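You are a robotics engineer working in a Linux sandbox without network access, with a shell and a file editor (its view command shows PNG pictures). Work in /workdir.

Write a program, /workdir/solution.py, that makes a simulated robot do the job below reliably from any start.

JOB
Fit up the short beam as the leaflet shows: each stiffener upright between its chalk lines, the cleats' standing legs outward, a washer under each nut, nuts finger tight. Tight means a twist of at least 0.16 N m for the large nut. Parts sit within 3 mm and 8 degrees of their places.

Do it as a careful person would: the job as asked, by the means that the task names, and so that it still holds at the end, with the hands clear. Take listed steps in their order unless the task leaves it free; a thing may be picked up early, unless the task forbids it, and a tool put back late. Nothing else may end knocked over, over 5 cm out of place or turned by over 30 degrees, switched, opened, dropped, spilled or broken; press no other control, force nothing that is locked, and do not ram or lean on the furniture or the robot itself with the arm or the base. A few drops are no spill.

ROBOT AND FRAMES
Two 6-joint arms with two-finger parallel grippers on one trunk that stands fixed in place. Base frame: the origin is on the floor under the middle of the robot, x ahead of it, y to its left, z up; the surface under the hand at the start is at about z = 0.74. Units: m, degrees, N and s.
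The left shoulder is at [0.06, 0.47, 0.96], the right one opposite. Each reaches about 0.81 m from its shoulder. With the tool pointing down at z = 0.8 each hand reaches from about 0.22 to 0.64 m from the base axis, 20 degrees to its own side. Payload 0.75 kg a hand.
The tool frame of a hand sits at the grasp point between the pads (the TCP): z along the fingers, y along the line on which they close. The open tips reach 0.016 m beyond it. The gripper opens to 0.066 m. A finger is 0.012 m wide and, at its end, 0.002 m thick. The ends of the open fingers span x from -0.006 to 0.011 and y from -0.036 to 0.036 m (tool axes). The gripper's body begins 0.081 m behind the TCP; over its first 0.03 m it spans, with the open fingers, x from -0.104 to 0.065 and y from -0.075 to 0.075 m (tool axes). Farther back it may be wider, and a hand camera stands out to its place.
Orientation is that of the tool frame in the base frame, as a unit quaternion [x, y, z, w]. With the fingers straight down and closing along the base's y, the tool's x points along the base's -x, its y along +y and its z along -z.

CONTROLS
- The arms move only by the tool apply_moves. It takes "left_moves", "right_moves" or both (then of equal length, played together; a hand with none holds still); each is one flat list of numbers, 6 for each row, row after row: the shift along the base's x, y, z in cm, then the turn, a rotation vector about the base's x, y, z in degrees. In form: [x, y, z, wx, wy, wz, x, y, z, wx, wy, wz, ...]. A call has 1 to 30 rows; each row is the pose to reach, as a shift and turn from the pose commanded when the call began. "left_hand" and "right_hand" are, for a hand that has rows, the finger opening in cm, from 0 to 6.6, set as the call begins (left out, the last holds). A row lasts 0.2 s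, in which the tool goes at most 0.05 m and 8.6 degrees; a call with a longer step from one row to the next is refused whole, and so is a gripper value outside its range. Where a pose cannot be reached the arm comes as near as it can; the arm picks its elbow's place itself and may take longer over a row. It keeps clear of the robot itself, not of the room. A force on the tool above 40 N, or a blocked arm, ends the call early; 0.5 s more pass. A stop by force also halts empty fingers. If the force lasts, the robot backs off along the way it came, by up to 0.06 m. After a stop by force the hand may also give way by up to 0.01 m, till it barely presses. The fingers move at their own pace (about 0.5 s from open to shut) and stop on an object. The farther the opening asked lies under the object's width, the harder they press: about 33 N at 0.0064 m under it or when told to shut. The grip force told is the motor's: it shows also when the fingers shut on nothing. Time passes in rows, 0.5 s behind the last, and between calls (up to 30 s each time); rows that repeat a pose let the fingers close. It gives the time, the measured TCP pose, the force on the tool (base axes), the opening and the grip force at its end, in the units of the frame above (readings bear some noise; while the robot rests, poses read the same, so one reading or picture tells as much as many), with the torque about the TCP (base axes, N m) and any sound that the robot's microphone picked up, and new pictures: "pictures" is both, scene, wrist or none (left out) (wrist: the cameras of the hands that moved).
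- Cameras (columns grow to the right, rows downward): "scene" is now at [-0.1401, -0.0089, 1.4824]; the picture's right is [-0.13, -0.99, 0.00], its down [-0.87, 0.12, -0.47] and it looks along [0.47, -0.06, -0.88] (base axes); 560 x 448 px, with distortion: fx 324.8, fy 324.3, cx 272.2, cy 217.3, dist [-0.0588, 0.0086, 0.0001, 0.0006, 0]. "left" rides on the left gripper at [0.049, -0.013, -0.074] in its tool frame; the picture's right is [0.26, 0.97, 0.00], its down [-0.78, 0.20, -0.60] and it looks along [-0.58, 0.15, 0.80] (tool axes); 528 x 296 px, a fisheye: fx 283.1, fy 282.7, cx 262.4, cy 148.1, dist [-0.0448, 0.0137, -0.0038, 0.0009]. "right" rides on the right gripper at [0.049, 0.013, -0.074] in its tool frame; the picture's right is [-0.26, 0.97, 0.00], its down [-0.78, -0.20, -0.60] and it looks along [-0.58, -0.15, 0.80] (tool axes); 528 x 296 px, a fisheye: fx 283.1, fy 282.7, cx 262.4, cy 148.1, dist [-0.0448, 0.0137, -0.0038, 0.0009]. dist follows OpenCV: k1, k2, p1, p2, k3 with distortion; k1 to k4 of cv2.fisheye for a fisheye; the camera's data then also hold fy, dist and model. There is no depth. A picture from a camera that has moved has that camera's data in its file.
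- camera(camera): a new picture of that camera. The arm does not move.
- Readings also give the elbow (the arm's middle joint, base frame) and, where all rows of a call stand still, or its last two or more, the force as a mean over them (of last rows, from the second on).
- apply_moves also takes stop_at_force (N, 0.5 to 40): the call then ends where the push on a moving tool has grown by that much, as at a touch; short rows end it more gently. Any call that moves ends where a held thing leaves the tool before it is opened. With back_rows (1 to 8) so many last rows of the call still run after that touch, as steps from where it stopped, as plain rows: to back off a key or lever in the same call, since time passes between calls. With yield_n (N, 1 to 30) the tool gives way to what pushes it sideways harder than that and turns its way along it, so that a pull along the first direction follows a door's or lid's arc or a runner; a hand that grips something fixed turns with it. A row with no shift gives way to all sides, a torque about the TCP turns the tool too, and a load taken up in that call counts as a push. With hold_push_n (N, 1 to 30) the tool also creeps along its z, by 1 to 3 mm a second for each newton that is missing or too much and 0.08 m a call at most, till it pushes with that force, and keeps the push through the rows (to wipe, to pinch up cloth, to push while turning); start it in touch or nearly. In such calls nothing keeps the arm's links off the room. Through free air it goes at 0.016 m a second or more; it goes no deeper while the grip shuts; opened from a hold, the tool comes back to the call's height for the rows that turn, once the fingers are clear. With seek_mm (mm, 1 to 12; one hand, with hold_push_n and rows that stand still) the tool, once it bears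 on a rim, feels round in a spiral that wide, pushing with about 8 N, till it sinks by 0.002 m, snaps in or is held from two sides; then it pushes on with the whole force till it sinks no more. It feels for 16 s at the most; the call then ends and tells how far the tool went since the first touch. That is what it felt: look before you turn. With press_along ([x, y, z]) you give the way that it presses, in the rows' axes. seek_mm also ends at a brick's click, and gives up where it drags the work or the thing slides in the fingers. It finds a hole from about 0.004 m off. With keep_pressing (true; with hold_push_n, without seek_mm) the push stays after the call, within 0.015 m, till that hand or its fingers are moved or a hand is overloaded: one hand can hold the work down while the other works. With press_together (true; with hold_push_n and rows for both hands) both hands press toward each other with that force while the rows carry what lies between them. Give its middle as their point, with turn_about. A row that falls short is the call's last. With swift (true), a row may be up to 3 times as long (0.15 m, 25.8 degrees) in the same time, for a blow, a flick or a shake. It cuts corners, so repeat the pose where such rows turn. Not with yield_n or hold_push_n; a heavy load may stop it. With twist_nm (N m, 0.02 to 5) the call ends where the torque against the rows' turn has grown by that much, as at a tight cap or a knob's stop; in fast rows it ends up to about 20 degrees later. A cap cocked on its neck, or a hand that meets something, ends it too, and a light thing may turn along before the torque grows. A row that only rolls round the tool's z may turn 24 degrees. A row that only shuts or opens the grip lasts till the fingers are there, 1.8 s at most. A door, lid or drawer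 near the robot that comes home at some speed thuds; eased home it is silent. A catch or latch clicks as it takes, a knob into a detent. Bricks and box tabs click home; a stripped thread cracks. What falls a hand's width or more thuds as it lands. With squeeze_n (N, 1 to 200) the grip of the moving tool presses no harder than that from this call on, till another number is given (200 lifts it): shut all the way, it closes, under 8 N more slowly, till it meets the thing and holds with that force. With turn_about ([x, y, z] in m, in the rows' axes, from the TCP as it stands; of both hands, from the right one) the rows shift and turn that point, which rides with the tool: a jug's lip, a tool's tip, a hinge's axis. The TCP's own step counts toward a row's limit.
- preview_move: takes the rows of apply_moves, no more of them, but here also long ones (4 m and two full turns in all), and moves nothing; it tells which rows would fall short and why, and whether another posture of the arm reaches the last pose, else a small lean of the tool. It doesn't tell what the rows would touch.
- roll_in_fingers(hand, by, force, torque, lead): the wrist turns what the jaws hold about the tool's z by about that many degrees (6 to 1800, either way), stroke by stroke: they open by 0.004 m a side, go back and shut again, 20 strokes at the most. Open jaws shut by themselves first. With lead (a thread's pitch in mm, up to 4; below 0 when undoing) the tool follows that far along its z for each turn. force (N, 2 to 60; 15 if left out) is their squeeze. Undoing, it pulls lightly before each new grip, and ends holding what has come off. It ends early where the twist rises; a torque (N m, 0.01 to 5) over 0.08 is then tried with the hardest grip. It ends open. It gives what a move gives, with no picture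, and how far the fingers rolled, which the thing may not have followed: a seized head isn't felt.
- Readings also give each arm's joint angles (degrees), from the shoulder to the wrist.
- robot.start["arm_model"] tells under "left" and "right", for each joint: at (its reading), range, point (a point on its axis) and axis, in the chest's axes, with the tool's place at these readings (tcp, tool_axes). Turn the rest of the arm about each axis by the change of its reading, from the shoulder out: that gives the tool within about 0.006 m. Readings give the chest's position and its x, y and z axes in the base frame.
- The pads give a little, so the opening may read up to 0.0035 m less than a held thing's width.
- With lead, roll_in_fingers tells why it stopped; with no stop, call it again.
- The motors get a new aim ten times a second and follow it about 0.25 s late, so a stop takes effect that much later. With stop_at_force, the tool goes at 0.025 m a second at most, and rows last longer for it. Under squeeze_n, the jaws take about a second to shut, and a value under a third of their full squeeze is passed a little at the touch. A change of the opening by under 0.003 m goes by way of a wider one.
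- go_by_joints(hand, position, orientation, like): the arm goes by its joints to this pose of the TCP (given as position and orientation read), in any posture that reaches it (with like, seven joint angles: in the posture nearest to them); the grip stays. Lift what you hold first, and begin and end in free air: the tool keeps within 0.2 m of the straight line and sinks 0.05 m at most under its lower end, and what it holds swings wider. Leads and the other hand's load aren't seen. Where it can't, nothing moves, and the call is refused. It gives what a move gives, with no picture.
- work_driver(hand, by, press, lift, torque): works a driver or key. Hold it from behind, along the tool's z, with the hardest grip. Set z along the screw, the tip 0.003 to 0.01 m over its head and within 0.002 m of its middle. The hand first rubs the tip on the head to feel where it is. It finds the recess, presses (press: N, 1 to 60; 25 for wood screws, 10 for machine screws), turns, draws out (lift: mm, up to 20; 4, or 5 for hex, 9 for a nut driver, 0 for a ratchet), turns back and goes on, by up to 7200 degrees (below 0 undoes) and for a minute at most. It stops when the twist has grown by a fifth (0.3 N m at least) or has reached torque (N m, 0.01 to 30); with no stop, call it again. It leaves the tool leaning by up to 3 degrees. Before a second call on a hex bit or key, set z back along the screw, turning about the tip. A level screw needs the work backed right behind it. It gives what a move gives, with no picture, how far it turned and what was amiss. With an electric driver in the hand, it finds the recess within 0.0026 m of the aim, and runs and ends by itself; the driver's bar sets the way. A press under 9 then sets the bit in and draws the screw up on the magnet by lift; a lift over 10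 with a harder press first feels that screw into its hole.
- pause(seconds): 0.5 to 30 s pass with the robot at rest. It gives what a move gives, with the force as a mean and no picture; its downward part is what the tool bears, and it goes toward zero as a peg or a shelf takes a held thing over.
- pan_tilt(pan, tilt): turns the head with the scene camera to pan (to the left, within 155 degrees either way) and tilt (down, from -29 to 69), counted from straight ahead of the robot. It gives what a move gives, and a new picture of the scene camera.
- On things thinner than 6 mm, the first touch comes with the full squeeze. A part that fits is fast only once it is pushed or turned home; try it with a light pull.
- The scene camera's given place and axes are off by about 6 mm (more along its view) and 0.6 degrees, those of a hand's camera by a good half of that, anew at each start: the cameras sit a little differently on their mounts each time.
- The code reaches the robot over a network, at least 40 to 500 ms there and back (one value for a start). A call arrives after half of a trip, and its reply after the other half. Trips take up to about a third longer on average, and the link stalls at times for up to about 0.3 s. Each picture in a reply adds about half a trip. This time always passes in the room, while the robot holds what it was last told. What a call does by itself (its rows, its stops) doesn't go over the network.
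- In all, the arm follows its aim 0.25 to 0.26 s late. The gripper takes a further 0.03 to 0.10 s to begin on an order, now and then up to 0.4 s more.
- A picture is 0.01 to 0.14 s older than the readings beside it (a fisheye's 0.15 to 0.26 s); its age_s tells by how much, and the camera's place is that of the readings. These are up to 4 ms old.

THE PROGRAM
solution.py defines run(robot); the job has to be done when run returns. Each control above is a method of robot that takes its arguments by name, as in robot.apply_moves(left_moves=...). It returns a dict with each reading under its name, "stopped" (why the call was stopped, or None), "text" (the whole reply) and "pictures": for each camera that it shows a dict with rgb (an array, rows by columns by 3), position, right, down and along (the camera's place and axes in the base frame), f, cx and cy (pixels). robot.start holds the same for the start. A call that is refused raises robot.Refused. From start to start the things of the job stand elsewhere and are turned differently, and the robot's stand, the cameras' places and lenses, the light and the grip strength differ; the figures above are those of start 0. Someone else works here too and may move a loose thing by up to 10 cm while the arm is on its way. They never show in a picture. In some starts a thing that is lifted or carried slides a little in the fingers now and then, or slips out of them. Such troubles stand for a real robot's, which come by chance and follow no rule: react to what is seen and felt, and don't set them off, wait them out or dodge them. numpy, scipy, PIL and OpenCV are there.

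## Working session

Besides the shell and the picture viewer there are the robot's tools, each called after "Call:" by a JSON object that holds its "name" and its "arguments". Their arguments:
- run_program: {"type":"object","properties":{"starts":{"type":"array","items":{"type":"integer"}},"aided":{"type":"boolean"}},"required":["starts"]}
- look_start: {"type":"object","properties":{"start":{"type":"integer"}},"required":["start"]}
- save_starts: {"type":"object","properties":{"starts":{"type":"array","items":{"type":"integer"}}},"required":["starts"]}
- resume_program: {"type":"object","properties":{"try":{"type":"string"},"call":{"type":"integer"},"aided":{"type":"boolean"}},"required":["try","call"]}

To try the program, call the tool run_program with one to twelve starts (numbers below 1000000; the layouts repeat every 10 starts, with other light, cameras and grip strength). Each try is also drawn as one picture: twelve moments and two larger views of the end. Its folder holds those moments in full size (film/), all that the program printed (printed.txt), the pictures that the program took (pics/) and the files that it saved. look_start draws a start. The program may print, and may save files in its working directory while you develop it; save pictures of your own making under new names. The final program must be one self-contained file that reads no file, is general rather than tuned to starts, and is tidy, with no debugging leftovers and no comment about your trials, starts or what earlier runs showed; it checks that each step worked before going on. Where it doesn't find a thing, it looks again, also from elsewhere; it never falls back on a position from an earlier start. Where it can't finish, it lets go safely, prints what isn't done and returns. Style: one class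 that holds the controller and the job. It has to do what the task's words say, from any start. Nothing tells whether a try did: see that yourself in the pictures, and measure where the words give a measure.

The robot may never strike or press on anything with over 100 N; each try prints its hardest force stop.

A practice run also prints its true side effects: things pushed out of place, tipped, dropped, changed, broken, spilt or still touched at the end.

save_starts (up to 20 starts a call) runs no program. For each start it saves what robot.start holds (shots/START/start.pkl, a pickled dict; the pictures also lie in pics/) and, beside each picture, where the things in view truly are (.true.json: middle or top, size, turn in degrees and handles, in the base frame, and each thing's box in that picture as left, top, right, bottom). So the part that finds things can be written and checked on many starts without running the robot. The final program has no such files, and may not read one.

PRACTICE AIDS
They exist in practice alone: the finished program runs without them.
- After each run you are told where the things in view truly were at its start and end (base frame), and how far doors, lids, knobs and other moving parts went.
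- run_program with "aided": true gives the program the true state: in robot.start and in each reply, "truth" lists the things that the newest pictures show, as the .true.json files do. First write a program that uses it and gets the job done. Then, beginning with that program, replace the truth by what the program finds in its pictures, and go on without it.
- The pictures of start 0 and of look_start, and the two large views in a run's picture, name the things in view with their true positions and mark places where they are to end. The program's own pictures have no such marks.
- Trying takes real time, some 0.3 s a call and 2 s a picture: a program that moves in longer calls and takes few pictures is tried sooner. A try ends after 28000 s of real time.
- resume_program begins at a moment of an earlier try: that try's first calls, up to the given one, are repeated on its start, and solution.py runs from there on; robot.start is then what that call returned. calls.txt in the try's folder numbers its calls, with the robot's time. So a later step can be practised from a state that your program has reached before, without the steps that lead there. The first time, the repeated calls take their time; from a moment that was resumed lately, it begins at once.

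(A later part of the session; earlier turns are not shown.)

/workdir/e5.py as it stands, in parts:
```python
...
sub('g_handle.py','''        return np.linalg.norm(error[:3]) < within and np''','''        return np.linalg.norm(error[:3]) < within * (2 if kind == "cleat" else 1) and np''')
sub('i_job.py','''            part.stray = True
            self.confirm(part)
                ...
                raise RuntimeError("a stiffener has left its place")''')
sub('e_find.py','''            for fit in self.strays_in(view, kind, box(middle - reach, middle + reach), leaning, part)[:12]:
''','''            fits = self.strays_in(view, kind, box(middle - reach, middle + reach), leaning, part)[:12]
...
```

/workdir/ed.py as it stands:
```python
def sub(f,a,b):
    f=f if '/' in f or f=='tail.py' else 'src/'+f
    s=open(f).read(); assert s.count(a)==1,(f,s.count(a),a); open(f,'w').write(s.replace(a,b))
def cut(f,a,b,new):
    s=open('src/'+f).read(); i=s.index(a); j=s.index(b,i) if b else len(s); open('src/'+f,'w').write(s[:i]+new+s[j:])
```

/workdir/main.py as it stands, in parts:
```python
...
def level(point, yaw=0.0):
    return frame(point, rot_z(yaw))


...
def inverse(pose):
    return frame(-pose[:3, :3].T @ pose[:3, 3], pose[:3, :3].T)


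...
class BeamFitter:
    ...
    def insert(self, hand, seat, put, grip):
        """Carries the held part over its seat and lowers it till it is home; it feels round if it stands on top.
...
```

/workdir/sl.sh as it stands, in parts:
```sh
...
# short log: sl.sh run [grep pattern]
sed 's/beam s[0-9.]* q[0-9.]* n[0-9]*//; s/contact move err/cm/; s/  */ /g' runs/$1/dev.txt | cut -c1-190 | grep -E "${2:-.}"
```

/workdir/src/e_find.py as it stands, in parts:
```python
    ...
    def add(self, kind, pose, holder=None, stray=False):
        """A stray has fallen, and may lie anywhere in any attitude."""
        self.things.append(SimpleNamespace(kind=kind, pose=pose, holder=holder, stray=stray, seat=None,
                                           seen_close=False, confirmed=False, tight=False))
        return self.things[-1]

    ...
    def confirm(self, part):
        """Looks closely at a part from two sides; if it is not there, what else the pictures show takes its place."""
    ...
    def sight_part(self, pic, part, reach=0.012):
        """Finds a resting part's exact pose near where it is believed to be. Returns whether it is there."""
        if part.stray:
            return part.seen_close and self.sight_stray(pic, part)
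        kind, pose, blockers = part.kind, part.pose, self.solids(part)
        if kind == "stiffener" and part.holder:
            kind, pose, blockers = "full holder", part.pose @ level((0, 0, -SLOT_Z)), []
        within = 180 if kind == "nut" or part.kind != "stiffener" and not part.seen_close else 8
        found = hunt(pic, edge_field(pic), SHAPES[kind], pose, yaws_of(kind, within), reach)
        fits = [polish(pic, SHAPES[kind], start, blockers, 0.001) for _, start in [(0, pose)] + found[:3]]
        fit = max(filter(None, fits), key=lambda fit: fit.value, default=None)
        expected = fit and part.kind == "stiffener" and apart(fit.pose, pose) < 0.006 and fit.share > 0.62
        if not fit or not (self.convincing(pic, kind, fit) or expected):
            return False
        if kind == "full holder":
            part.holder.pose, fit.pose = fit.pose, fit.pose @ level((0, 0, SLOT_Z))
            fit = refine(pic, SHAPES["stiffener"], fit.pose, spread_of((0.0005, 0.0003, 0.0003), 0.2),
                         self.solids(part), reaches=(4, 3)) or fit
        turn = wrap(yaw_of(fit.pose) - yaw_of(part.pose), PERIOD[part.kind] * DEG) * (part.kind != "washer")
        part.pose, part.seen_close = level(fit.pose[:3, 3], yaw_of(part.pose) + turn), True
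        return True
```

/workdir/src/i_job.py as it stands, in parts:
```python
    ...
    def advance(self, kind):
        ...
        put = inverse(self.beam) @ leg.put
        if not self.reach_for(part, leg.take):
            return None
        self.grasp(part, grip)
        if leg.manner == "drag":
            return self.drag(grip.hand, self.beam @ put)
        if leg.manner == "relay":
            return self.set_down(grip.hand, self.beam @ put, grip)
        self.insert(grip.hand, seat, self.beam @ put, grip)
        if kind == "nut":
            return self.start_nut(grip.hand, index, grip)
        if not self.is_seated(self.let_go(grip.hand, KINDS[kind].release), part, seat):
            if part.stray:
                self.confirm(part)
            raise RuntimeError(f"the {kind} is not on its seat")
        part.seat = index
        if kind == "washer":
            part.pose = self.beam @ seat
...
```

```bash
cd /workdir && python3 - <<'E'
from ed import *
sub('i_job.py','''        self.insert(grip.hand, seat, self.beam @ put, grip)
''','''        self.insert(grip.hand, seat, self.beam @ level((0, part.allowance, 0)) @ put, grip)
''')
sub('i_job.py','''            if part.stray:
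                self.confirm(part)
            raise RuntimeError(f"the {kind} is not on its seat")
''','''            if part.stray:
                self.confirm(part)
            elif kind == "stiffener":
                miss = (inverse(self.beam) @ part.pose - seat)[1, 3]
                part.allowance = np.clip(part.allowance - 0.7 * miss, -0.005, 0.005) * (abs(miss) < 0.006)
            raise RuntimeError(f"the {kind} is not on its seat")
''')
sub('e_find.py','''        """A stray has fallen, and may lie anywhere in any attitude."""
''','''        """A stray has fallen, and may lie anywhere in any attitude. The allowance is how far along the beam
        the hand has to aim beside a stiffener's seat for it to end up there."""
''')
sub('e_find.py','''seen_close=False, confirmed=False, tight=False))''','''seen_close=False, confirmed=False, tight=False, allowance=0.0))''')
E
grep -n -B6 -A3 "zero-size" runs/026_start602/dev.txt runs/026_start609/dev.txt | sed 's/beam s[0-9.]* q[0-9.]* n[0-9]*//; s/  */ /g' | cut -c1-230; cat tail.py
```

```text
runs/026_start602/dev.txt-72-114/426s see True s0.90 q0.72 n195 [ 39.4 -322.6 -12. ] y140 moved [-0.1 -0.2 0.3] true [0.535, -0.323] z0.74 y140 t0
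runs/026_start602/dev.txt-73-118/433s grasp w 0.0057 32.6 off [-1.1 -0.1 -0.3]
runs/026_start602/dev.txt-74-119/437s DROP cleat 15 26 soft [ 36.5 -223.3 110.5] y-158
runs/026_start602/dev.txt-75- !120 stopped in row 6 (right hand): the held thing left the tool; the commanded pose is now the measured one
runs/026_start602/dev.txt-76-PRINT Trouble: injected drop
runs/026_start602/dev.txt-77-126/449s seated False [ 0. -162.5 43.5] y-90 lean0.1 true [0.569, -0.281] z0.74 y152 t0
runs/026_start602/dev.txt:78:PRINT Trouble: zero-size array to reduction operation maximum which has no identity Traceback (most recent call last):
runs/026_start602/dev.txt-79- File "solution.py", line 2485, in fit_up
runs/026_start602/dev.txt-80- self.advance(kind) if kind else self.inspect()
runs/026_start602/dev.txt-81- ~~~~~~~~~~~~^^^^^^
--
runs/026_start602/dev.txt-114- return _methods._ptp(a, axis=axis, out=out, **kwargs)
runs/026_start602/dev.txt-115- ~~~~~~~~~~~~~^^^^^^^^^^^^^^^^^^^^^^^^^^^^^^^^^
runs/026_start602/dev.txt-117- umr_maximum(a, axis, None, out, keepdims),
runs/026_start602/dev.txt-118- ~~~~~~~~~~~^^^^^^^^^^^^^^^^^^^^^^^^^^^^^^
runs/026_start602/dev.txt:119:ValueError: zero-size array to reduction operation maximum which has no identity
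runs/026_start602/dev.txt-120-
runs/026_start602/dev.txt-121-127/457s seated False [ -0. -162.5 43.5] y-90 lean0.1 true [0.569, -0.281] z0.74 y152 t0
runs/026_start602/dev.txt:122:PRINT Trouble: zero-size array to reduction operation maximum which has no identity Traceback (most recent call last):
runs/026_start602/dev.txt-123- File "solution.py", line 2485, in fit_up
runs/026_start602/dev.txt-124- self.advance(kind) if kind else self.inspect()
runs/026_start602/dev.txt-125- ~~~~~~~~~~~~^^^^^^
--
runs/026_start602/dev.txt-158- return _methods._ptp(a, axis=axis, out=out, **kwargs)
runs/026_start602/dev.txt-159- ~~~~~~~~~~~~~^^^^^^^^^^^^^^^^^^^^^^^^^^^^^^^^^
runs/026_start602/dev.txt-161- umr_maximum(a, axis, None, out, keepdims),
runs/026_start602/dev.txt-162- ~~~~~~~~~~~^^^^^^^^^^^^^^^^^^^^^^^^^^^^^^
runs/026_start602/dev.txt:163:ValueError: zero-size array to reduction operation maximum which has no identity
runs/026_start602/dev.txt-164-
runs/026_start602/dev.txt-165-128/467s seated False [ -0. -162.5 43.5] y-90 lean0.1 true [0.569, -0.281] z0.74 y152 t0
runs/026_start602/dev.txt-166-128/467s notice cleat [('cleat', '[ 73.4 -281.4 -11.9] y152')]
--
runs/026_start609/dev.txt-151-146/1051s CONFIRM cleat [-312.1 375.5 -12.3] y180 -> False [-312.1 375.5 -12.3] y180 true [0.62, 0.52] z0.703 y-113 t147 50s
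runs/026_start609/dev.txt-152-147/1085s seated False [ 0. 162.5 43.5] y90 lean0.0 true [0.62, 0.52] z0.703 y-113 t147
runs/026_start609/dev.txt-153-147/1085s seated False [ 0. -162.5 43.5] y-90 lean0.0 true [0.459, -0.188] z0.74 y5 t0
runs/026_start609/dev.txt-154-147/1085s notice cleat []
runs/026_start609/dev.txt-155-149/1124s seated False [ 0. 162.5 43.5] y90 lean0.0 true [0.62, 0.52] z0.703 y-113 t147
runs/026_start609/dev.txt-156-149/1124s seated False [ 0. -162.5 43.5] y-90 lean0.0 true [0.459, -0.188] z0.74 y5 t0
runs/026_start609/dev.txt:157:PRINT Trouble: zero-size array to reduction operation maximum which has no identity Traceback (most recent call last):
runs/026_start609/dev.txt-158- File "solution.py", line 2485, in fit_up
runs/026_start609/dev.txt-159- self.advance(kind) if kind else self.inspect()
runs/026_start609/dev.txt-160- ~~~~~~~~~~~~^^^^^^
--
runs/026_start609/dev.txt-193- return _methods._ptp(a, axis=axis, out=out, **kwargs)
runs/026_start609/dev.txt-194- ~~~~~~~~~~~~~^^^^^^^^^^^^^^^^^^^^^^^^^^^^^^^^^
runs/026_start609/dev.txt-196- umr_maximum(a, axis, None, out, keepdims),
runs/026_start609/dev.txt-197- ~~~~~~~~~~~^^^^^^^^^^^^^^^^^^^^^^^^^^^^^^
runs/026_start609/dev.txt:198:ValueError: zero-size array to reduction operation maximum which has no identity
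runs/026_start609/dev.txt-199-
runs/026_start609/dev.txt-200-151/1156s survey le[739 62] ra[315 154] wa[315 235] wa[315 181] wa[315 127] wa[315 73] ho[ 347 -291] ho[345 394] nu[ 264 -122] nu[ 372 -167] nu[339 13] nu[375 81] cl[ 457 -189]
runs/026_start609/dev.txt-201-152/1168s seated False [ 0. 162.5 43.5] y90 lean0.0 true [0.62, 0.52] z0.703 y-113 t147


# ======== development tail
import pickle, time, traceback, os, sys
np.set_printoptions(precision=1,suppress=True,linewidth=250)
NAMES={'stiffener plate':'stiffener','end cleat':'cleat','thick washer':'washer','large nut':'nut'}
class Rec:
    def __init__(s,robot):
        s._r=robot; s.start=robot.start; s.Refused=robot.Refused; s._f=open('log.pkl','wb'); s.n=0; s.truth=[]; s._put('start',{},robot.start)
    def _put(s,name,kw,r):
        r=dict(r); s.truth=r.get('truth') or s.truth; s.time=r.get('time_s',getattr(s,'time',0))
        r['pictures']={k:{**{a:b for a,b in p.items() if a!='rgb'},'png':cv2.imencode('.png',p['rgb'][:,:,::-1])[1].tobytes()} for k,p in r.get('pictures',{}).items()}
        pickle.dump((name,kw,r),s._f); s._f.flush()
    def __getattr__(s,name):
        def f(**kw):
            r=getattr(s._r,name)(**kw); s.n+=1; s._put(name,kw,r)
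            snd=[l for l in r['text'].split('\n') if 'sound' in l or 'heard' in l]
            if r.get('stopped') or snd: LOG(f"   !{s.n}",(r.get('stopped') or '')[:110],*snd)
            return r
        return f
_lf=[]
def LOG(*a):
    if not _lf: _lf.append(open('dev.txt','w'))
    print(*a,file=_lf[0],flush=True)
def show(pic,items,name=None,s=1.5):
    im=cv2.resize(np.clip(pic.rgb[:,:,::-1]*(0.75+0.25*pic.free[...,None]),0,255).astype(np.uint8),None,fx=s,fy=s,interpolation=cv2.INTER_CUBIC).copy()
    for k,(thing,pose,*b) in enumerate(items):
        e=seen_edges(pic,thing,pose,b[0] if b else ())
        if len(e):
            for p in pixels_of(pic,carry(pose,e[:,:3])): cv2.circle(im,tuple(np.rint(((p+0.5)*s-0.5)*16).astype(int).tolist()),12,[(0,255,0),(255,0,255),(0,255,255),(255,255,0)][k%4],-1,cv2.LINE_AA,4)
    if name: cv2.imwrite(name,im)
    return im
class Dev(BeamFitter):
    def __init__(s,robot): super().__init__(Rec(robot)); os.makedirs('ov',exist_ok=True); s.lastfit=None
    def tag(s): return f"{s.robot.n}/{s.robot.time:.0f}s"
    def rel(s,pose): p=inverse(s.beam)@pose; return f"{p[:3,3]*1000} y{yaw_of(p)/DEG:.0f}"+f" L{lean_of(p)/DEG:.0f}"*bool(lean_of(p)>0.1)
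    def true(s,kind,pose):
        t=[t for t in s.robot.truth if NAMES.get(t['name'])==kind.split()[-1]]
        if not t: return ''
        t=min(t,key=lambda t:np.linalg.norm(t['centre'][:2]-pose[:2,3])); return f"true {t['centre'][:2]} z{t['foot_top_z'][0]} y{t['yaw']:.0f} t{t['tilt']}"
    def state(s):
        with open('states.pkl','ab') as f: pickle.dump((s.robot.n,{k:v for k,v in vars(s).items() if k not in('robot','reply','lastfit','faults','bf','prepare')}),f)
    def keep(s,pic,what,items,**more):
        show(pic,items,f"ov/{s.robot.n:04d}_{what}.jpg")
        with open('looks.pkl','ab') as f: pickle.dump(dict(n=s.robot.n,what=what,pose=pic.pose,free=np.packbits(pic.free),beam=s.beam,things=s.things,**more),f)
    def convincing(s,pic,kind,fit): s.lastfit=fit; return super().convincing(pic,kind,fit)
    def convincing_stray(s,pic,kind,fit):
        r=super().convincing_stray(pic,kind,fit)
        if r or not s.lastfit: s.lastfit=fit
        return r
    def fs(s,f): return f"s{f.share:.2f} q{f.quality:.2f} n{f.size:.0f}" if f else 'nofit'
    def sight_beam(s,hand,pic): s.bf=super().sight_beam(hand,pic); return s.bf
    def learn_arm(s,h): r=super().learn_arm(h); LOG(s.tag(),'arm',h,r,s.beam[:3,3]*1000,s.arms[h].offsets/DEG,s.arms[h].mount[:3,3]*1000); return r
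    def survey(s): super().survey(); LOG(s.tag(),'survey',' '.join(f"{t.kind[:2]}{np.rint(t.pose[:2,3]*1000).astype(int)}" for t in s.things if t.seat is None))
    def notice(s,pic,kind):
        n=len(s.things); super().notice(pic,kind); s.keep(pic,'notice_'+kind,[(SHAPES[t.kind],t.pose) for t in s.all_of(kind)])
        if pic.fisheye: LOG(s.tag(),'notice',kind,[(t.kind,s.rel(t.pose)) for t in s.things[n:]])
    def scout(s,kind):
        s.scouts=getattr(s,'scouts',0)
        super().scout(kind)
        if s.missing(kind):
            s.scouts+=1
            if s.scouts>=1: LOG('ABORT not found'); raise SystemExit
    def peer_at(s,*a,**k):
        if time.process_time()>1100: LOG('ABORT cpu'); raise SystemExit
        return super().peer_at(*a,**k)
    def advance(s,kind): s.state(); return super().advance(kind)
    def next_leg(s,kind):
        t=time.process_time(); r=super().next_leg(kind)
        if r: p,i,l=r; LOG(s.tag(),'PLAN',kind,s.rel(p.pose),'->',i,l.manner,l.take.grip.hand,f"c{l.cost:.1f} t{to_polar(l.take.grip.hand,l.take.tool)[4]/DEG:.0f} h{heading_of(l.take.tool)/DEG:.0f}>{heading_of(l.put)/DEG:.0f} {time.process_time()-t:.0f}s")
        return r
    def look(s,h):
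        a=s.arms[h]; b=a.hold; pic=super().look(h)
        if a.part:
            d=untwist(a.hold@inverse(b)); tool=s.tool(h)
            LOG(s.tag(),' held',(a.hold[:3,3]-b[:3,3])*1000,d[3:]/DEG,'same' if a.hold is b else '','beam',s.fs(s.bf),'at',s.rel(tool@a.hold),f"lean{lean_of(tool@a.hold)/DEG:.1f}",s.true(a.part.kind,tool))
            s.keep(pic,'held',[(SHAPES[a.part.kind],tool@a.hold),(SHAPES['beam'],s.beam,s.solids(fixed=False)+placed(SHAPES[a.part.kind],tool@a.hold))],hold=b,hand=h,kind=a.part.kind,tool=tool)
        return pic
    def sight_part(s,pic,part,*a):
        b=part.pose; s.lastfit=None; r=super().sight_part(pic,part,*a)
        LOG(s.tag(),' see',r,s.fs(s.lastfit),s.rel(part.pose),'moved',(part.pose-b)[:3,3]*1000,'beam',s.fs(s.bf),s.true(part.kind,part.pose))
        s.keep(pic,'see',[(SHAPES[part.kind],s.lastfit.pose if s.lastfit else part.pose,s.solids(part))],guess=b,kind=part.kind); return r
    def grasp(s,part,grip):
        h=grip.hand
        try: super().grasp(part,grip)
        finally: LOG(s.tag(),' grasp w',s.reply[h+'_grip_width'],s.reply[h+'_finger_force'],'off',s.arms[h].part and untwist(s.arms[h].hold@grip.pose)[[0,2,4]]*(1000,1000,57))
    def move(s,h,goal,*a,**k):
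        r=super().move(h,goal,*a,**k)
        if k.get('free')==False: LOG(s.tag(),'  contact move err',gap(goal,s.tool(h))[:3]*1000,'F',s.reply[h+'_force'],s.arms[h].part and s.rel(s.tool(h)@s.arms[h].hold))
        return r
    def is_seated(s,pic,part,seat,*a,**k):
        r=super().is_seated(pic,part,seat,*a,**k); LOG(s.tag(),' seated',r,s.rel(part.pose),f"lean{lean_of(part.pose)/DEG:.1f}",'beam',s.fs(s.bf),s.true(part.kind,part.pose))
        s.keep(pic,'seated',[(SHAPES[part.kind],part.pose,s.solids(part)),(SHAPES['beam'],s.beam,s.solids(fixed=False))],kind=part.kind); return r
    def confirm(s,part):
        t=time.process_time(); b=s.rel(part.pose); super().confirm(part)
        LOG(s.tag(),' CONFIRM',part.kind,b,'->',part.confirmed,s.rel(part.pose),s.true(part.kind,part.pose),f"{time.process_time()-t:.0f}s")
    def identify(s,pics,part):
        r=super().identify(pics,part)
        for i,p in enumerate(pics): s.keep(p,f'id{i}',[(SHAPES[part.kind],part.pose,s.solids(part))],kind=part.kind)
        return r
    def way_to_shove(s,part,grips):
        w=super().way_to_shove(part,grips); LOG(s.tag(),'SHOVE',part.kind,s.rel(part.pose),w and (w.shift*1000,w.grip.hand,to_polar(w.grip.hand,w.tool)[4]/DEG)); return w
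    def hand_over(s,giver,m): LOG(s.tag(),'HANDOVER',giver); return super().hand_over(giver,m)
    def put_aside(s,h): LOG(s.tag(),'PUTASIDE',h); return super().put_aside(h)
    def upgrade(s):
        for t in s.things: vars(t).setdefault('stray',False); vars(t).setdefault('confirmed',False)
        vars(s).setdefault('refuted',[])
        for a in s.arms.values(): vars(a).setdefault('grip',None)
    def best_strokes(s,nut):
        t=time.process_time(); w=super().best_strokes(nut); LOG(s.tag(),' strokes',w and f"{w.grip.hand} t{to_polar(w.grip.hand,w.grip.pose)[4]/DEG:.0f} {(np.array([w.low,*w.turns,w.high])+heading_of(w.grip.pose))/DEG} op{w.opening} {time.process_time()-t:.0f}s"); return w
    def sight_nut(s,pic,nut,*a):
        b=nut.pose; r=super().sight_nut(pic,nut,*a); LOG(s.tag(),f"  nut {r} z{(nut.pose-s.seat_of(nut))[2,3]*1000:.1f} d{(nut.pose-b)[:3,3]*1000} {wrap(yaw_of(nut.pose)-yaw_of(b),60*DEG)/DEG:.0f}",s.true('nut',nut.pose).split(']')[-1],'|',' '.join(getattr(s,'sk',[]))); s.sk=[]
        s.keep(pic,'nut',[(SHAPES['nut'],nut.pose,s.solids(nut))],guess=b); return r
    def stroke(s,nut,way,start,end,step,press=0.0):
        h=way.grip.hand; y=s.true('nut',nut.pose).split()[-2:-1]; r=super().stroke(nut,way,start,end,step,press); y2=s.true('nut',nut.pose).split()[-2:-1]
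        d=f"{(float(y[0][1:])-float(y2[0][1:])+20)%360-20:.0f}" if y and y2 else ''
        s.sk=getattr(s,'sk',[])+[f"{(start-end)/DEG:.0f}>{d}:{s.twist_felt(h)*100:.0f}"+'!'*r[0]+f"w{s.reply[h+'_grip_width']*1000:.0f}"]; return r
    def tighten(s,*a): s.sk=getattr(s,'sk',[])+['T']; return super().tighten(*a)
def print(*a,**k):
    import builtins
    builtins.print(*a,**k)
    if 'file' not in k: LOG('PRINT',*a,*([traceback.format_exc()] if sys.exc_info()[0] not in (None,RuntimeError) else []))
def run(robot):
    s=Dev(robot)
    try: s.do_job()
    except Exception: LOG(traceback.format_exc()); raise
    finally: LOG(s.tag(),'END',{k:s.undone(k) for k in STEPS})
```

```bash
cd /workdir && cat src/f_plan.py
```

```text
    # ------------------------------------------------------------ planning
    # A way is a grip with the tool's pose at one place, and a cost.

    def solids(self, *without, fixed=True):
        """All that stands on the bench, but for what the hands hold."""
        away = [*without, *(arm.part for arm in self.arms.values())]
        solids = [body for thing in self.things if all(thing is not other for other in away)
                  for body in placed(SHAPES[thing.kind], thing.pose)]
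        return solids + (placed(SHAPES["beam"], self.beam) + [PLATFORM]) * fixed

    def strain(self, hand, tool, rise=0.0, load=0.0):
        """How hard a pose, one that much higher and lifting a load there are: from 0 for easy to 1 at the limits."""
        span = stretch(hand, tool)
        if not 0.2 < span < REACH:
            return np.inf
        q = self.motor_angles(hand, tool)
        heavy = shoulder_torque(hand, q, load) - self.arms[hand].strength + 1.25 if load else 0
        q = q / DEG
        return max((span - 0.54) / (REACH - 0.54), (-q[2] - 50) / 16, (q[1] - 55) / 14.3, (abs(q[3]) - 60) / 40,
                   (30 - q[4]) / 18, (q[4] - 100) / 20, (abs(q[5]) - 130) / 33, heavy,
                   self.strain(hand, shifted(tool, rise * UP)) if rise else 0)

    @staticmethod
    def room(hand, opening, tool, solids):
        """How freely the hand stands at a pose; that its fingertips come close to a floor does not count."""
        return clearance(hand_shape(hand, opening), shifted(tool, 0.002 * UP), solids + [BENCH_TOP])

    def way_at(self, kind, pose, grip, solids, rise, load=0.0, blockers=()):
        """The best way to hold a part at a pose by a grip and raise it, with a view past the blockers."""
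        reached, ways = [], []
        for turn in range(0, 360, {"washer": 20, "nut": 10}.get(kind, PERIOD[kind])):
            tool = pose @ level((0, 0, 0), turn * DEG) @ grip.pose
            if (strain := self.strain(grip.hand, tool, rise, load)) < 1:
                off_flats, wrist = abs(wrap(turn, PERIOD[kind])), to_polar(grip.hand, tool)[3] / np.pi
                reached.append((strain ** 2 + 0.3 * wrist ** 2 + 0.06 * off_flats, tool))
        for cost, tool in sorted(reached, key=lambda option: option[0]):
            if ways and cost > cheapest(ways).cost:
                break
            room = self.room(grip.hand, grip.opening, tool, solids)
            if room > 0.002:
                eye = carry(tool, MOUNT[grip.hand][:3, 3] - 0.04 * UP)
                unseen = hidden(blockers, eye, carry(pose, SHAPES[kind].points[::5]), 0).mean()
                ways.append(SimpleNamespace(grip=grip, tool=tool, cost=cost + 2 * unseen + max(2 - room / 0.0025, 0)))
        return cheapest(ways)

    def sweep(self, grip, point, opening, solids, rise, margin=0.002):
        """The widest range of turns (low, high) through which a hand can take a round part at a point, or None."""
        middle = bearing_of(grip.hand, point) - heading_of(grip.pose)

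        def works(turn):
            tool = level(point, middle + turn * DEG) @ grip.pose
            return self.strain(grip.hand, tool, rise) < 1 and self.room(grip.hand, opening, tool, solids) > margin

        for step in (12, 2):
            turns = np.arange(-180, 180, step)
            starts, ends = np.flatnonzero(np.diff(np.r_[0, list(map(works, turns)), 0])).reshape(-1, 2).T
            if len(starts):
                low, high = turns[starts[np.argmax(ends - starts)]], turns[ends[np.argmax(ends - starts)] - 1]
                while works(low - 1):
                    low -= 1
                while works(high + 1):
                    high += 1
                return middle + low * DEG, middle + high * DEG
        return None

    def way_to_seat(self, kind, seat, grip, solids):
        """A washer is let go over its seat, higher where room is short; a nut is set on the top of its stud."""
        facts = KINDS[kind]
        if kind in ("stiffener", "cleat"):
            return self.way_at(kind, seat, grip, solids, facts.hover)
        for rise in (0.005, 0.009, 0.013, 0.016) if kind == "washer" else (facts.entry - facts.probe,):
            point = seat[:3, 3] + rise * UP
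            turns = self.sweep(grip, point, facts.release, solids, facts.hover - rise)
            if turns and turns[1] - turns[0] > 3 * DEG:
                low, high = turns
                spare = min(20 * DEG, (high - low) / 2)
                turn = high - spare / 2 if kind == "nut" else np.clip(-heading_of(grip.pose), low + spare, high - spare)
                return SimpleNamespace(grip=grip, tool=level(point, turn) @ grip.pose,
                                       cost=0.4 / (high - low) + 50 * rise * (kind == "washer"))
        return None

    def ways_to_take(self, part, grips, rise, load):
        others = self.solids(part)
        solids = others + placed(SHAPES[part.kind], part.pose) * (not self.fallen(part))
        ways = [way for grip in grips if (way := self.way_at(part.kind, part.pose, grip, solids, rise, load, others))]
        for way in ways:
            way.cost += way.grip.cost
        return sorted(ways, key=lambda way: way.cost)

    @staticmethod
    def fallen(part):
        return rest_of(part.kind, part.pose) > 0

    def sits_in(self, part, seat):
        """Whether a stiffener stands in the beam so near a seat that it need only be slid there."""
        off = np.abs(carry(inverse(seat), part.pose[:3, 3]))
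        square = abs(part.pose[:3, 0] @ seat[:3, 0]) > 0.93 and lean_of(part.pose) < 8 * DEG
        return part.kind == "stiffener" and square and (off < (0.006, 0.03, 0.025)).all()

    def on_bench(self, pose):
        return pose[2, 3] < self.beam[2, 3] - BEARER + 0.002

    def can_lift(self, part, pose):
        """Whether the beam leaves the way up free."""
        solids = placed(SHAPES["beam"], self.beam)
        return not self.on_bench(pose) or all(clearance(SHAPES[part.kind], shifted(pose, rise * UP), solids) > 0.0025
                                              for rise in (0.006, 0.02, 0.05))

    def well_on_bench(self, part, pose):
        return depth_in(self.bench, carry(pose, SHAPES[part.kind].points[::3]) + 0.05 * UP).min() > 0.018

    def free_spots(self, part, leans=()):
        """Poses on the bench where the part would lie clear of all else; upright, unless leans are given."""
        yaws = np.arange(0, 360 if leans else PERIOD[part.kind], 30 if leans or KINDS[part.kind].mass else 360) * DEG
        thing, solids, spots = SHAPES[part.kind], self.solids(part), []
        rows = np.arange(0.27, self.beam[0, 3] + 0.06, 0.025 if part.kind == "stiffener" else 0.04)
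        for x, y, yaw, lean in product(rows, np.arange(-0.5, 0.51, 0.05), yaws, leans or [np.eye(3)]):
            pose = frame((x, y, self.beam[2, 3] - BEARER - (thing.points @ lean[2]).min()), rot_z(yaw) @ lean)
            if self.well_on_bench(part, pose) and clearance(thing, pose, solids, 0.03) > (0.028 if leans else 0.016):
                spots.append(pose)
        return spots

    def way_down(self, part, grip, here, spots):
        """The best way to put a part on one of these spots from the tool's pose here, or None."""
        hand, solids, ways = grip.hand, self.solids(part), []
        q = self.motor_angles(hand, here)
        for spot in sorted(spots, key=lambda spot: apart(spot, here)):
            if way := self.way_at(part.kind, spot, grip, solids, 0.025):
                raising = max(q[1] - self.motor_angles(hand, way.tool)[1], 0) * self.overloaded(hand, q)
                way.cost += 5 * apart(spot, here) + 20 * raising + lean_of(spot) % (np.pi / 2)
                ways.append(way)
            if len(ways) > 60:
                break
        return cheapest(ways)

    def slides(self, part):
        """Poses to which the part can slide straight, each with the room that it has there."""
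        thing, slides = SHAPES[part.kind], []
        floor = carry(part.pose, thing.points)[:, 2].min()
        solids = [body for body in self.solids(part) if body.high[2] > floor + 0.0015]
        now = min(clearance(thing, part.pose, solids), 0.002) - 0.0005
        for angle in np.arange(12) * np.pi / 6:
            for centimetres in range(1, 13):
                pose = shifted(part.pose, centimetres / 100 * rot_z(angle)[:, 0])
                room = clearance(thing, pose, solids, 0.03)
                if room < now:
                    break
                if centimetres % 3 == 0 and self.can_lift(part, pose) and self.well_on_bench(part, pose):
                    slides.append((pose, room))
        return slides

    def way_to_shove(self, part, grips):
        """Where the shut fingertips best press on a part, or hook over a cleat's crest, and how they then move
        to bring it within reach of these grips."""
        kind, home, solids, goals = part.kind, part.pose, self.solids(part), []
        points = carry(home, filling(kind))
        crest = points[points[:, 2] > points[:, 2].max() - 0.002]
        top = np.r_[crest.mean(0)[:2], crest[:, 2].max() + 0.005]
        for part.pose, room in self.slides(part):
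            if (length := apart(part.pose, home)) < 0.07:
                way, far = (part.pose - home)[:3, 3], min(apart(part.pose, frame(at)) for at in SHOULDER.values())
                along = (kind == "cleat") * abs(way @ home[:3, 1]) / length
                cost = 2 * (not self.ways_to_take(part, grips, 0.02, 0.0)) + 25 * max(far - 0.48, 0) - 60 * room
                goals.append((cost + 3 * length + along ** 2, way, top - (kind == "cleat") * 0.008 * way / length))
        part.pose, ways = home, []
        for cost, way, point in sorted(goals, key=lambda goal: goal[0]):
            if ways and cost > cheapest(ways).cost:
                break
            for hand, tilt, turn in product(SIDE, (0, -15, 12, 24, 34, 44), range(-90, 91, 30)):
                tool = pointing(point, bearing_of(hand, point) + turn * DEG, tilt * DEG) @ frame((-0.005, 0, -TIP))
                track = [shifted(tool, share * way - 0.006 * UP) for share in (0, 0.5, 1)]
                strain = max(self.strain(hand, pose, 0.02) for pose in track)
                if strain < 1 and min(self.room(hand, 0.0, pose, solids) for pose in track) > 0.002:
                    grip = SimpleNamespace(hand=hand, opening=0.0)
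                    ways.append(SimpleNamespace(grip=grip, tool=tool, shift=way,
                                                cost=cost + strain ** 2 + (tilt / 40) ** 2 + abs(turn) / 300))
        return cheapest(ways)

    def detour(self, part, takes, onward, dragging):
        """The best leg to a place on the bench where one of the onward ways (if any are given) can take the part.
        A nut that may be wedged under the beam is best pulled square to it, and by a jaw's face."""
        wedged = part.kind == "nut" and not self.can_lift(part, part.pose)
        takes, onward = ([way for hand in SIDE for way in [way for way in ways if way.grip.hand == hand][:5]]
                         for ways in (takes, sorted(onward, key=lambda way: way.cost + way.grip.cost)))

        def leg_to(spot, solids):
            there = solids and solids + placed(SHAPES[part.kind], spot)
            rest = min((way.cost + way.grip.cost + take.cost for way in onward
                        if (take := self.way_at(part.kind, spot, way.grip, there, 0.02, KINDS[part.kind].mass))),
                       default=None)
            if not onward:
                rest = 20 * min(abs(apart(spot, frame(point)) - 0.42) for point in SHOULDER.values())
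            legs = []
            for take in takes if rest is not None else ():
                hand, slid = take.grip.hand, shifted(take.tool, spot[:3, 3] - part.pose[:3, 3])
                if not dragging:
                    put = self.way_at(part.kind, spot, take.grip, solids, 0.02)
                elif self.strain(hand, slid) < 1 and self.room(hand, take.grip.opening, slid, solids) > 0.002:
                    way = (slid - take.tool)[:3, 3] / apart(spot, part.pose)
                    slant, across = abs(np.prod(way @ self.beam[:3, :2])), 1 - abs(way @ slid[:3, 1])
                    put = SimpleNamespace(tool=slid, cost=self.strain(hand, slid) ** 2 + wedged * (16 * slant + 2 * across))
                else:
                    put = None
                if put:
                    legs.append(SimpleNamespace(take=take, put=put.tool, manner="drag" if dragging else "relay",
                                                cost=1.5 + take.cost + put.cost + rest + apart(spot, part.pose)))
            return cheapest(legs)

        spots = [pose for pose, room in self.slides(part) if room > 0.01] if dragging else self.free_spots(part)
        ranked = sorted((leg.cost, index) for index, spot in enumerate(spots) if (leg := leg_to(spot, [])))
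        solids, legs = self.solids(part), []
        for cost, index in ranked:
            if legs and cost > cheapest(legs).cost - 0.3:
                break
            legs += filter(None, [leg_to(spots[index], solids)])
        return cheapest(legs)

    def plan(self, part, seat, burden=1.0):
        """The next leg of a part's way: straight to its seat, else carried or dragged to a better place.
        The arm must be able to lift that share of its weight."""
        kind, solids, on_bench = part.kind, self.solids(part), self.on_bench(part.pose)
        grips = grips_for(kind, not part.holder)
        rise = KINDS[kind].hover if part.pose[2, 3] > self.beam[2, 3] + 0.02 else 0.02
        rise, load = (0.01, 0.0) if self.sits_in(part, seat) else (rise, burden * KINDS[kind].mass)
        takes = self.ways_to_take(part, grips, rise, load) if self.can_lift(part, part.pose) else []
        legs = []
        for take in takes:
            if legs and take.cost > cheapest(legs).cost:
                break
            if put := self.way_to_seat(kind, seat, take.grip, solids):
                legs.append(SimpleNamespace(take=take, put=put.tool, manner="seat", cost=take.cost + put.cost))
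        if legs and cheapest(legs).cost < 3 or self.sits_in(part, seat):
            return cheapest(legs)
        onward = list(filter(None, (self.way_to_seat(kind, seat, grip, solids) for grip in grips_for(kind, True))))
        if takes and onward:
            legs += filter(None, [self.detour(part, takes, onward, False)])
        if not legs and onward and on_bench and kind != "washer":
            takes = self.ways_to_take(part, grips_for(kind, True, True), 0.0, 0.0)
            return self.detour(part, takes, onward, True) or self.detour(part, takes, [], True)
        return cheapest(legs)
```

```bash
cd /workdir && sed -n 78,119p runs/026_start602/dev.txt | grep -E 'File "solution|^    [a-z]' | head -24; sed -n 157,198p runs/026_start609/dev.txt | grep -E -A1 'File "solution' | head -30
```

```text
  File "solution.py", line 2485, in fit_up
    self.advance(kind) if kind else self.inspect()
  File "solution.py", line 2574, in advance
    def advance(s,kind): s.state(); return super().advance(kind)
  File "solution.py", line 2410, in advance
    self.scout(kind)
  File "solution.py", line 2567, in scout
    super().scout(kind)
  File "solution.py", line 1607, in scout
    self.notice(pic, kind)
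  File "solution.py", line 2563, in notice
    n=len(s.things); super().notice(pic,kind); s.keep(pic,'notice_'+kind,[(SHAPES[t.kind],t.pose) for t in s.all_of(kind)])
  File "solution.py", line 1494, in notice
    for fit in self.strays_in(self.unexplained(pic, kind), kind, self.search_area(pic), leaning):
  File "solution.py", line 1486, in strays_in
    fits = rummage(view, kind, self.ground(*without), area, self.solids(*without), leaning)
  File "solution.py", line 1025, in rummage
    return sorted(filter(None, fits), key=lambda fit: -fit.value)
  File "solution.py", line 1024, in <genexpr>
    fits = (polish_fallen(pic, kind, pose, ground, blockers) for pose in starts)
  File "solution.py", line 1001, in polish_fallen
    if abs(height) < 0.012 and is_propped(ground, kind, askew.pose):
  File "solution.py", line 953, in is_propped
    return np.ptp(nearby[touching]) > 0.002 and cv2.pointPolygonTest(supports, points[:, :2].mean(0), True) > -0.003
  File "solution.py", line 2485, in fit_up
    self.advance(kind) if kind else self.inspect()
--
  File "solution.py", line 2574, in advance
    def advance(s,kind): s.state(); return super().advance(kind)
--
  File "solution.py", line 2410, in advance
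    self.scout(kind)
--
  File "solution.py", line 2567, in scout
    super().scout(kind)
--
  File "solution.py", line 1607, in scout
    self.notice(pic, kind)
--
  File "solution.py", line 2563, in notice
    n=len(s.things); super().notice(pic,kind); s.keep(pic,'notice_'+kind,[(SHAPES[t.kind],t.pose) for t in s.all_of(kind)])
--
  File "solution.py", line 1494, in notice
    for fit in self.strays_in(self.unexplained(pic, kind), kind, self.search_area(pic), leaning):
--
  File "solution.py", line 1486, in strays_in
    fits = rummage(view, kind, self.ground(*without), area, self.solids(*without), leaning)
  File "solution.py", line 1025, in rummage
    return sorted(filter(None, fits), key=lambda fit: -fit.value)
  File "solution.py", line 1024, in <genexpr>
    fits = (polish_fallen(pic, kind, pose, ground, blockers) for pose in starts)
--
  File "solution.py", line 1001, in polish_fallen
    if abs(height) < 0.012 and is_propped(ground, kind, askew.pose):
```

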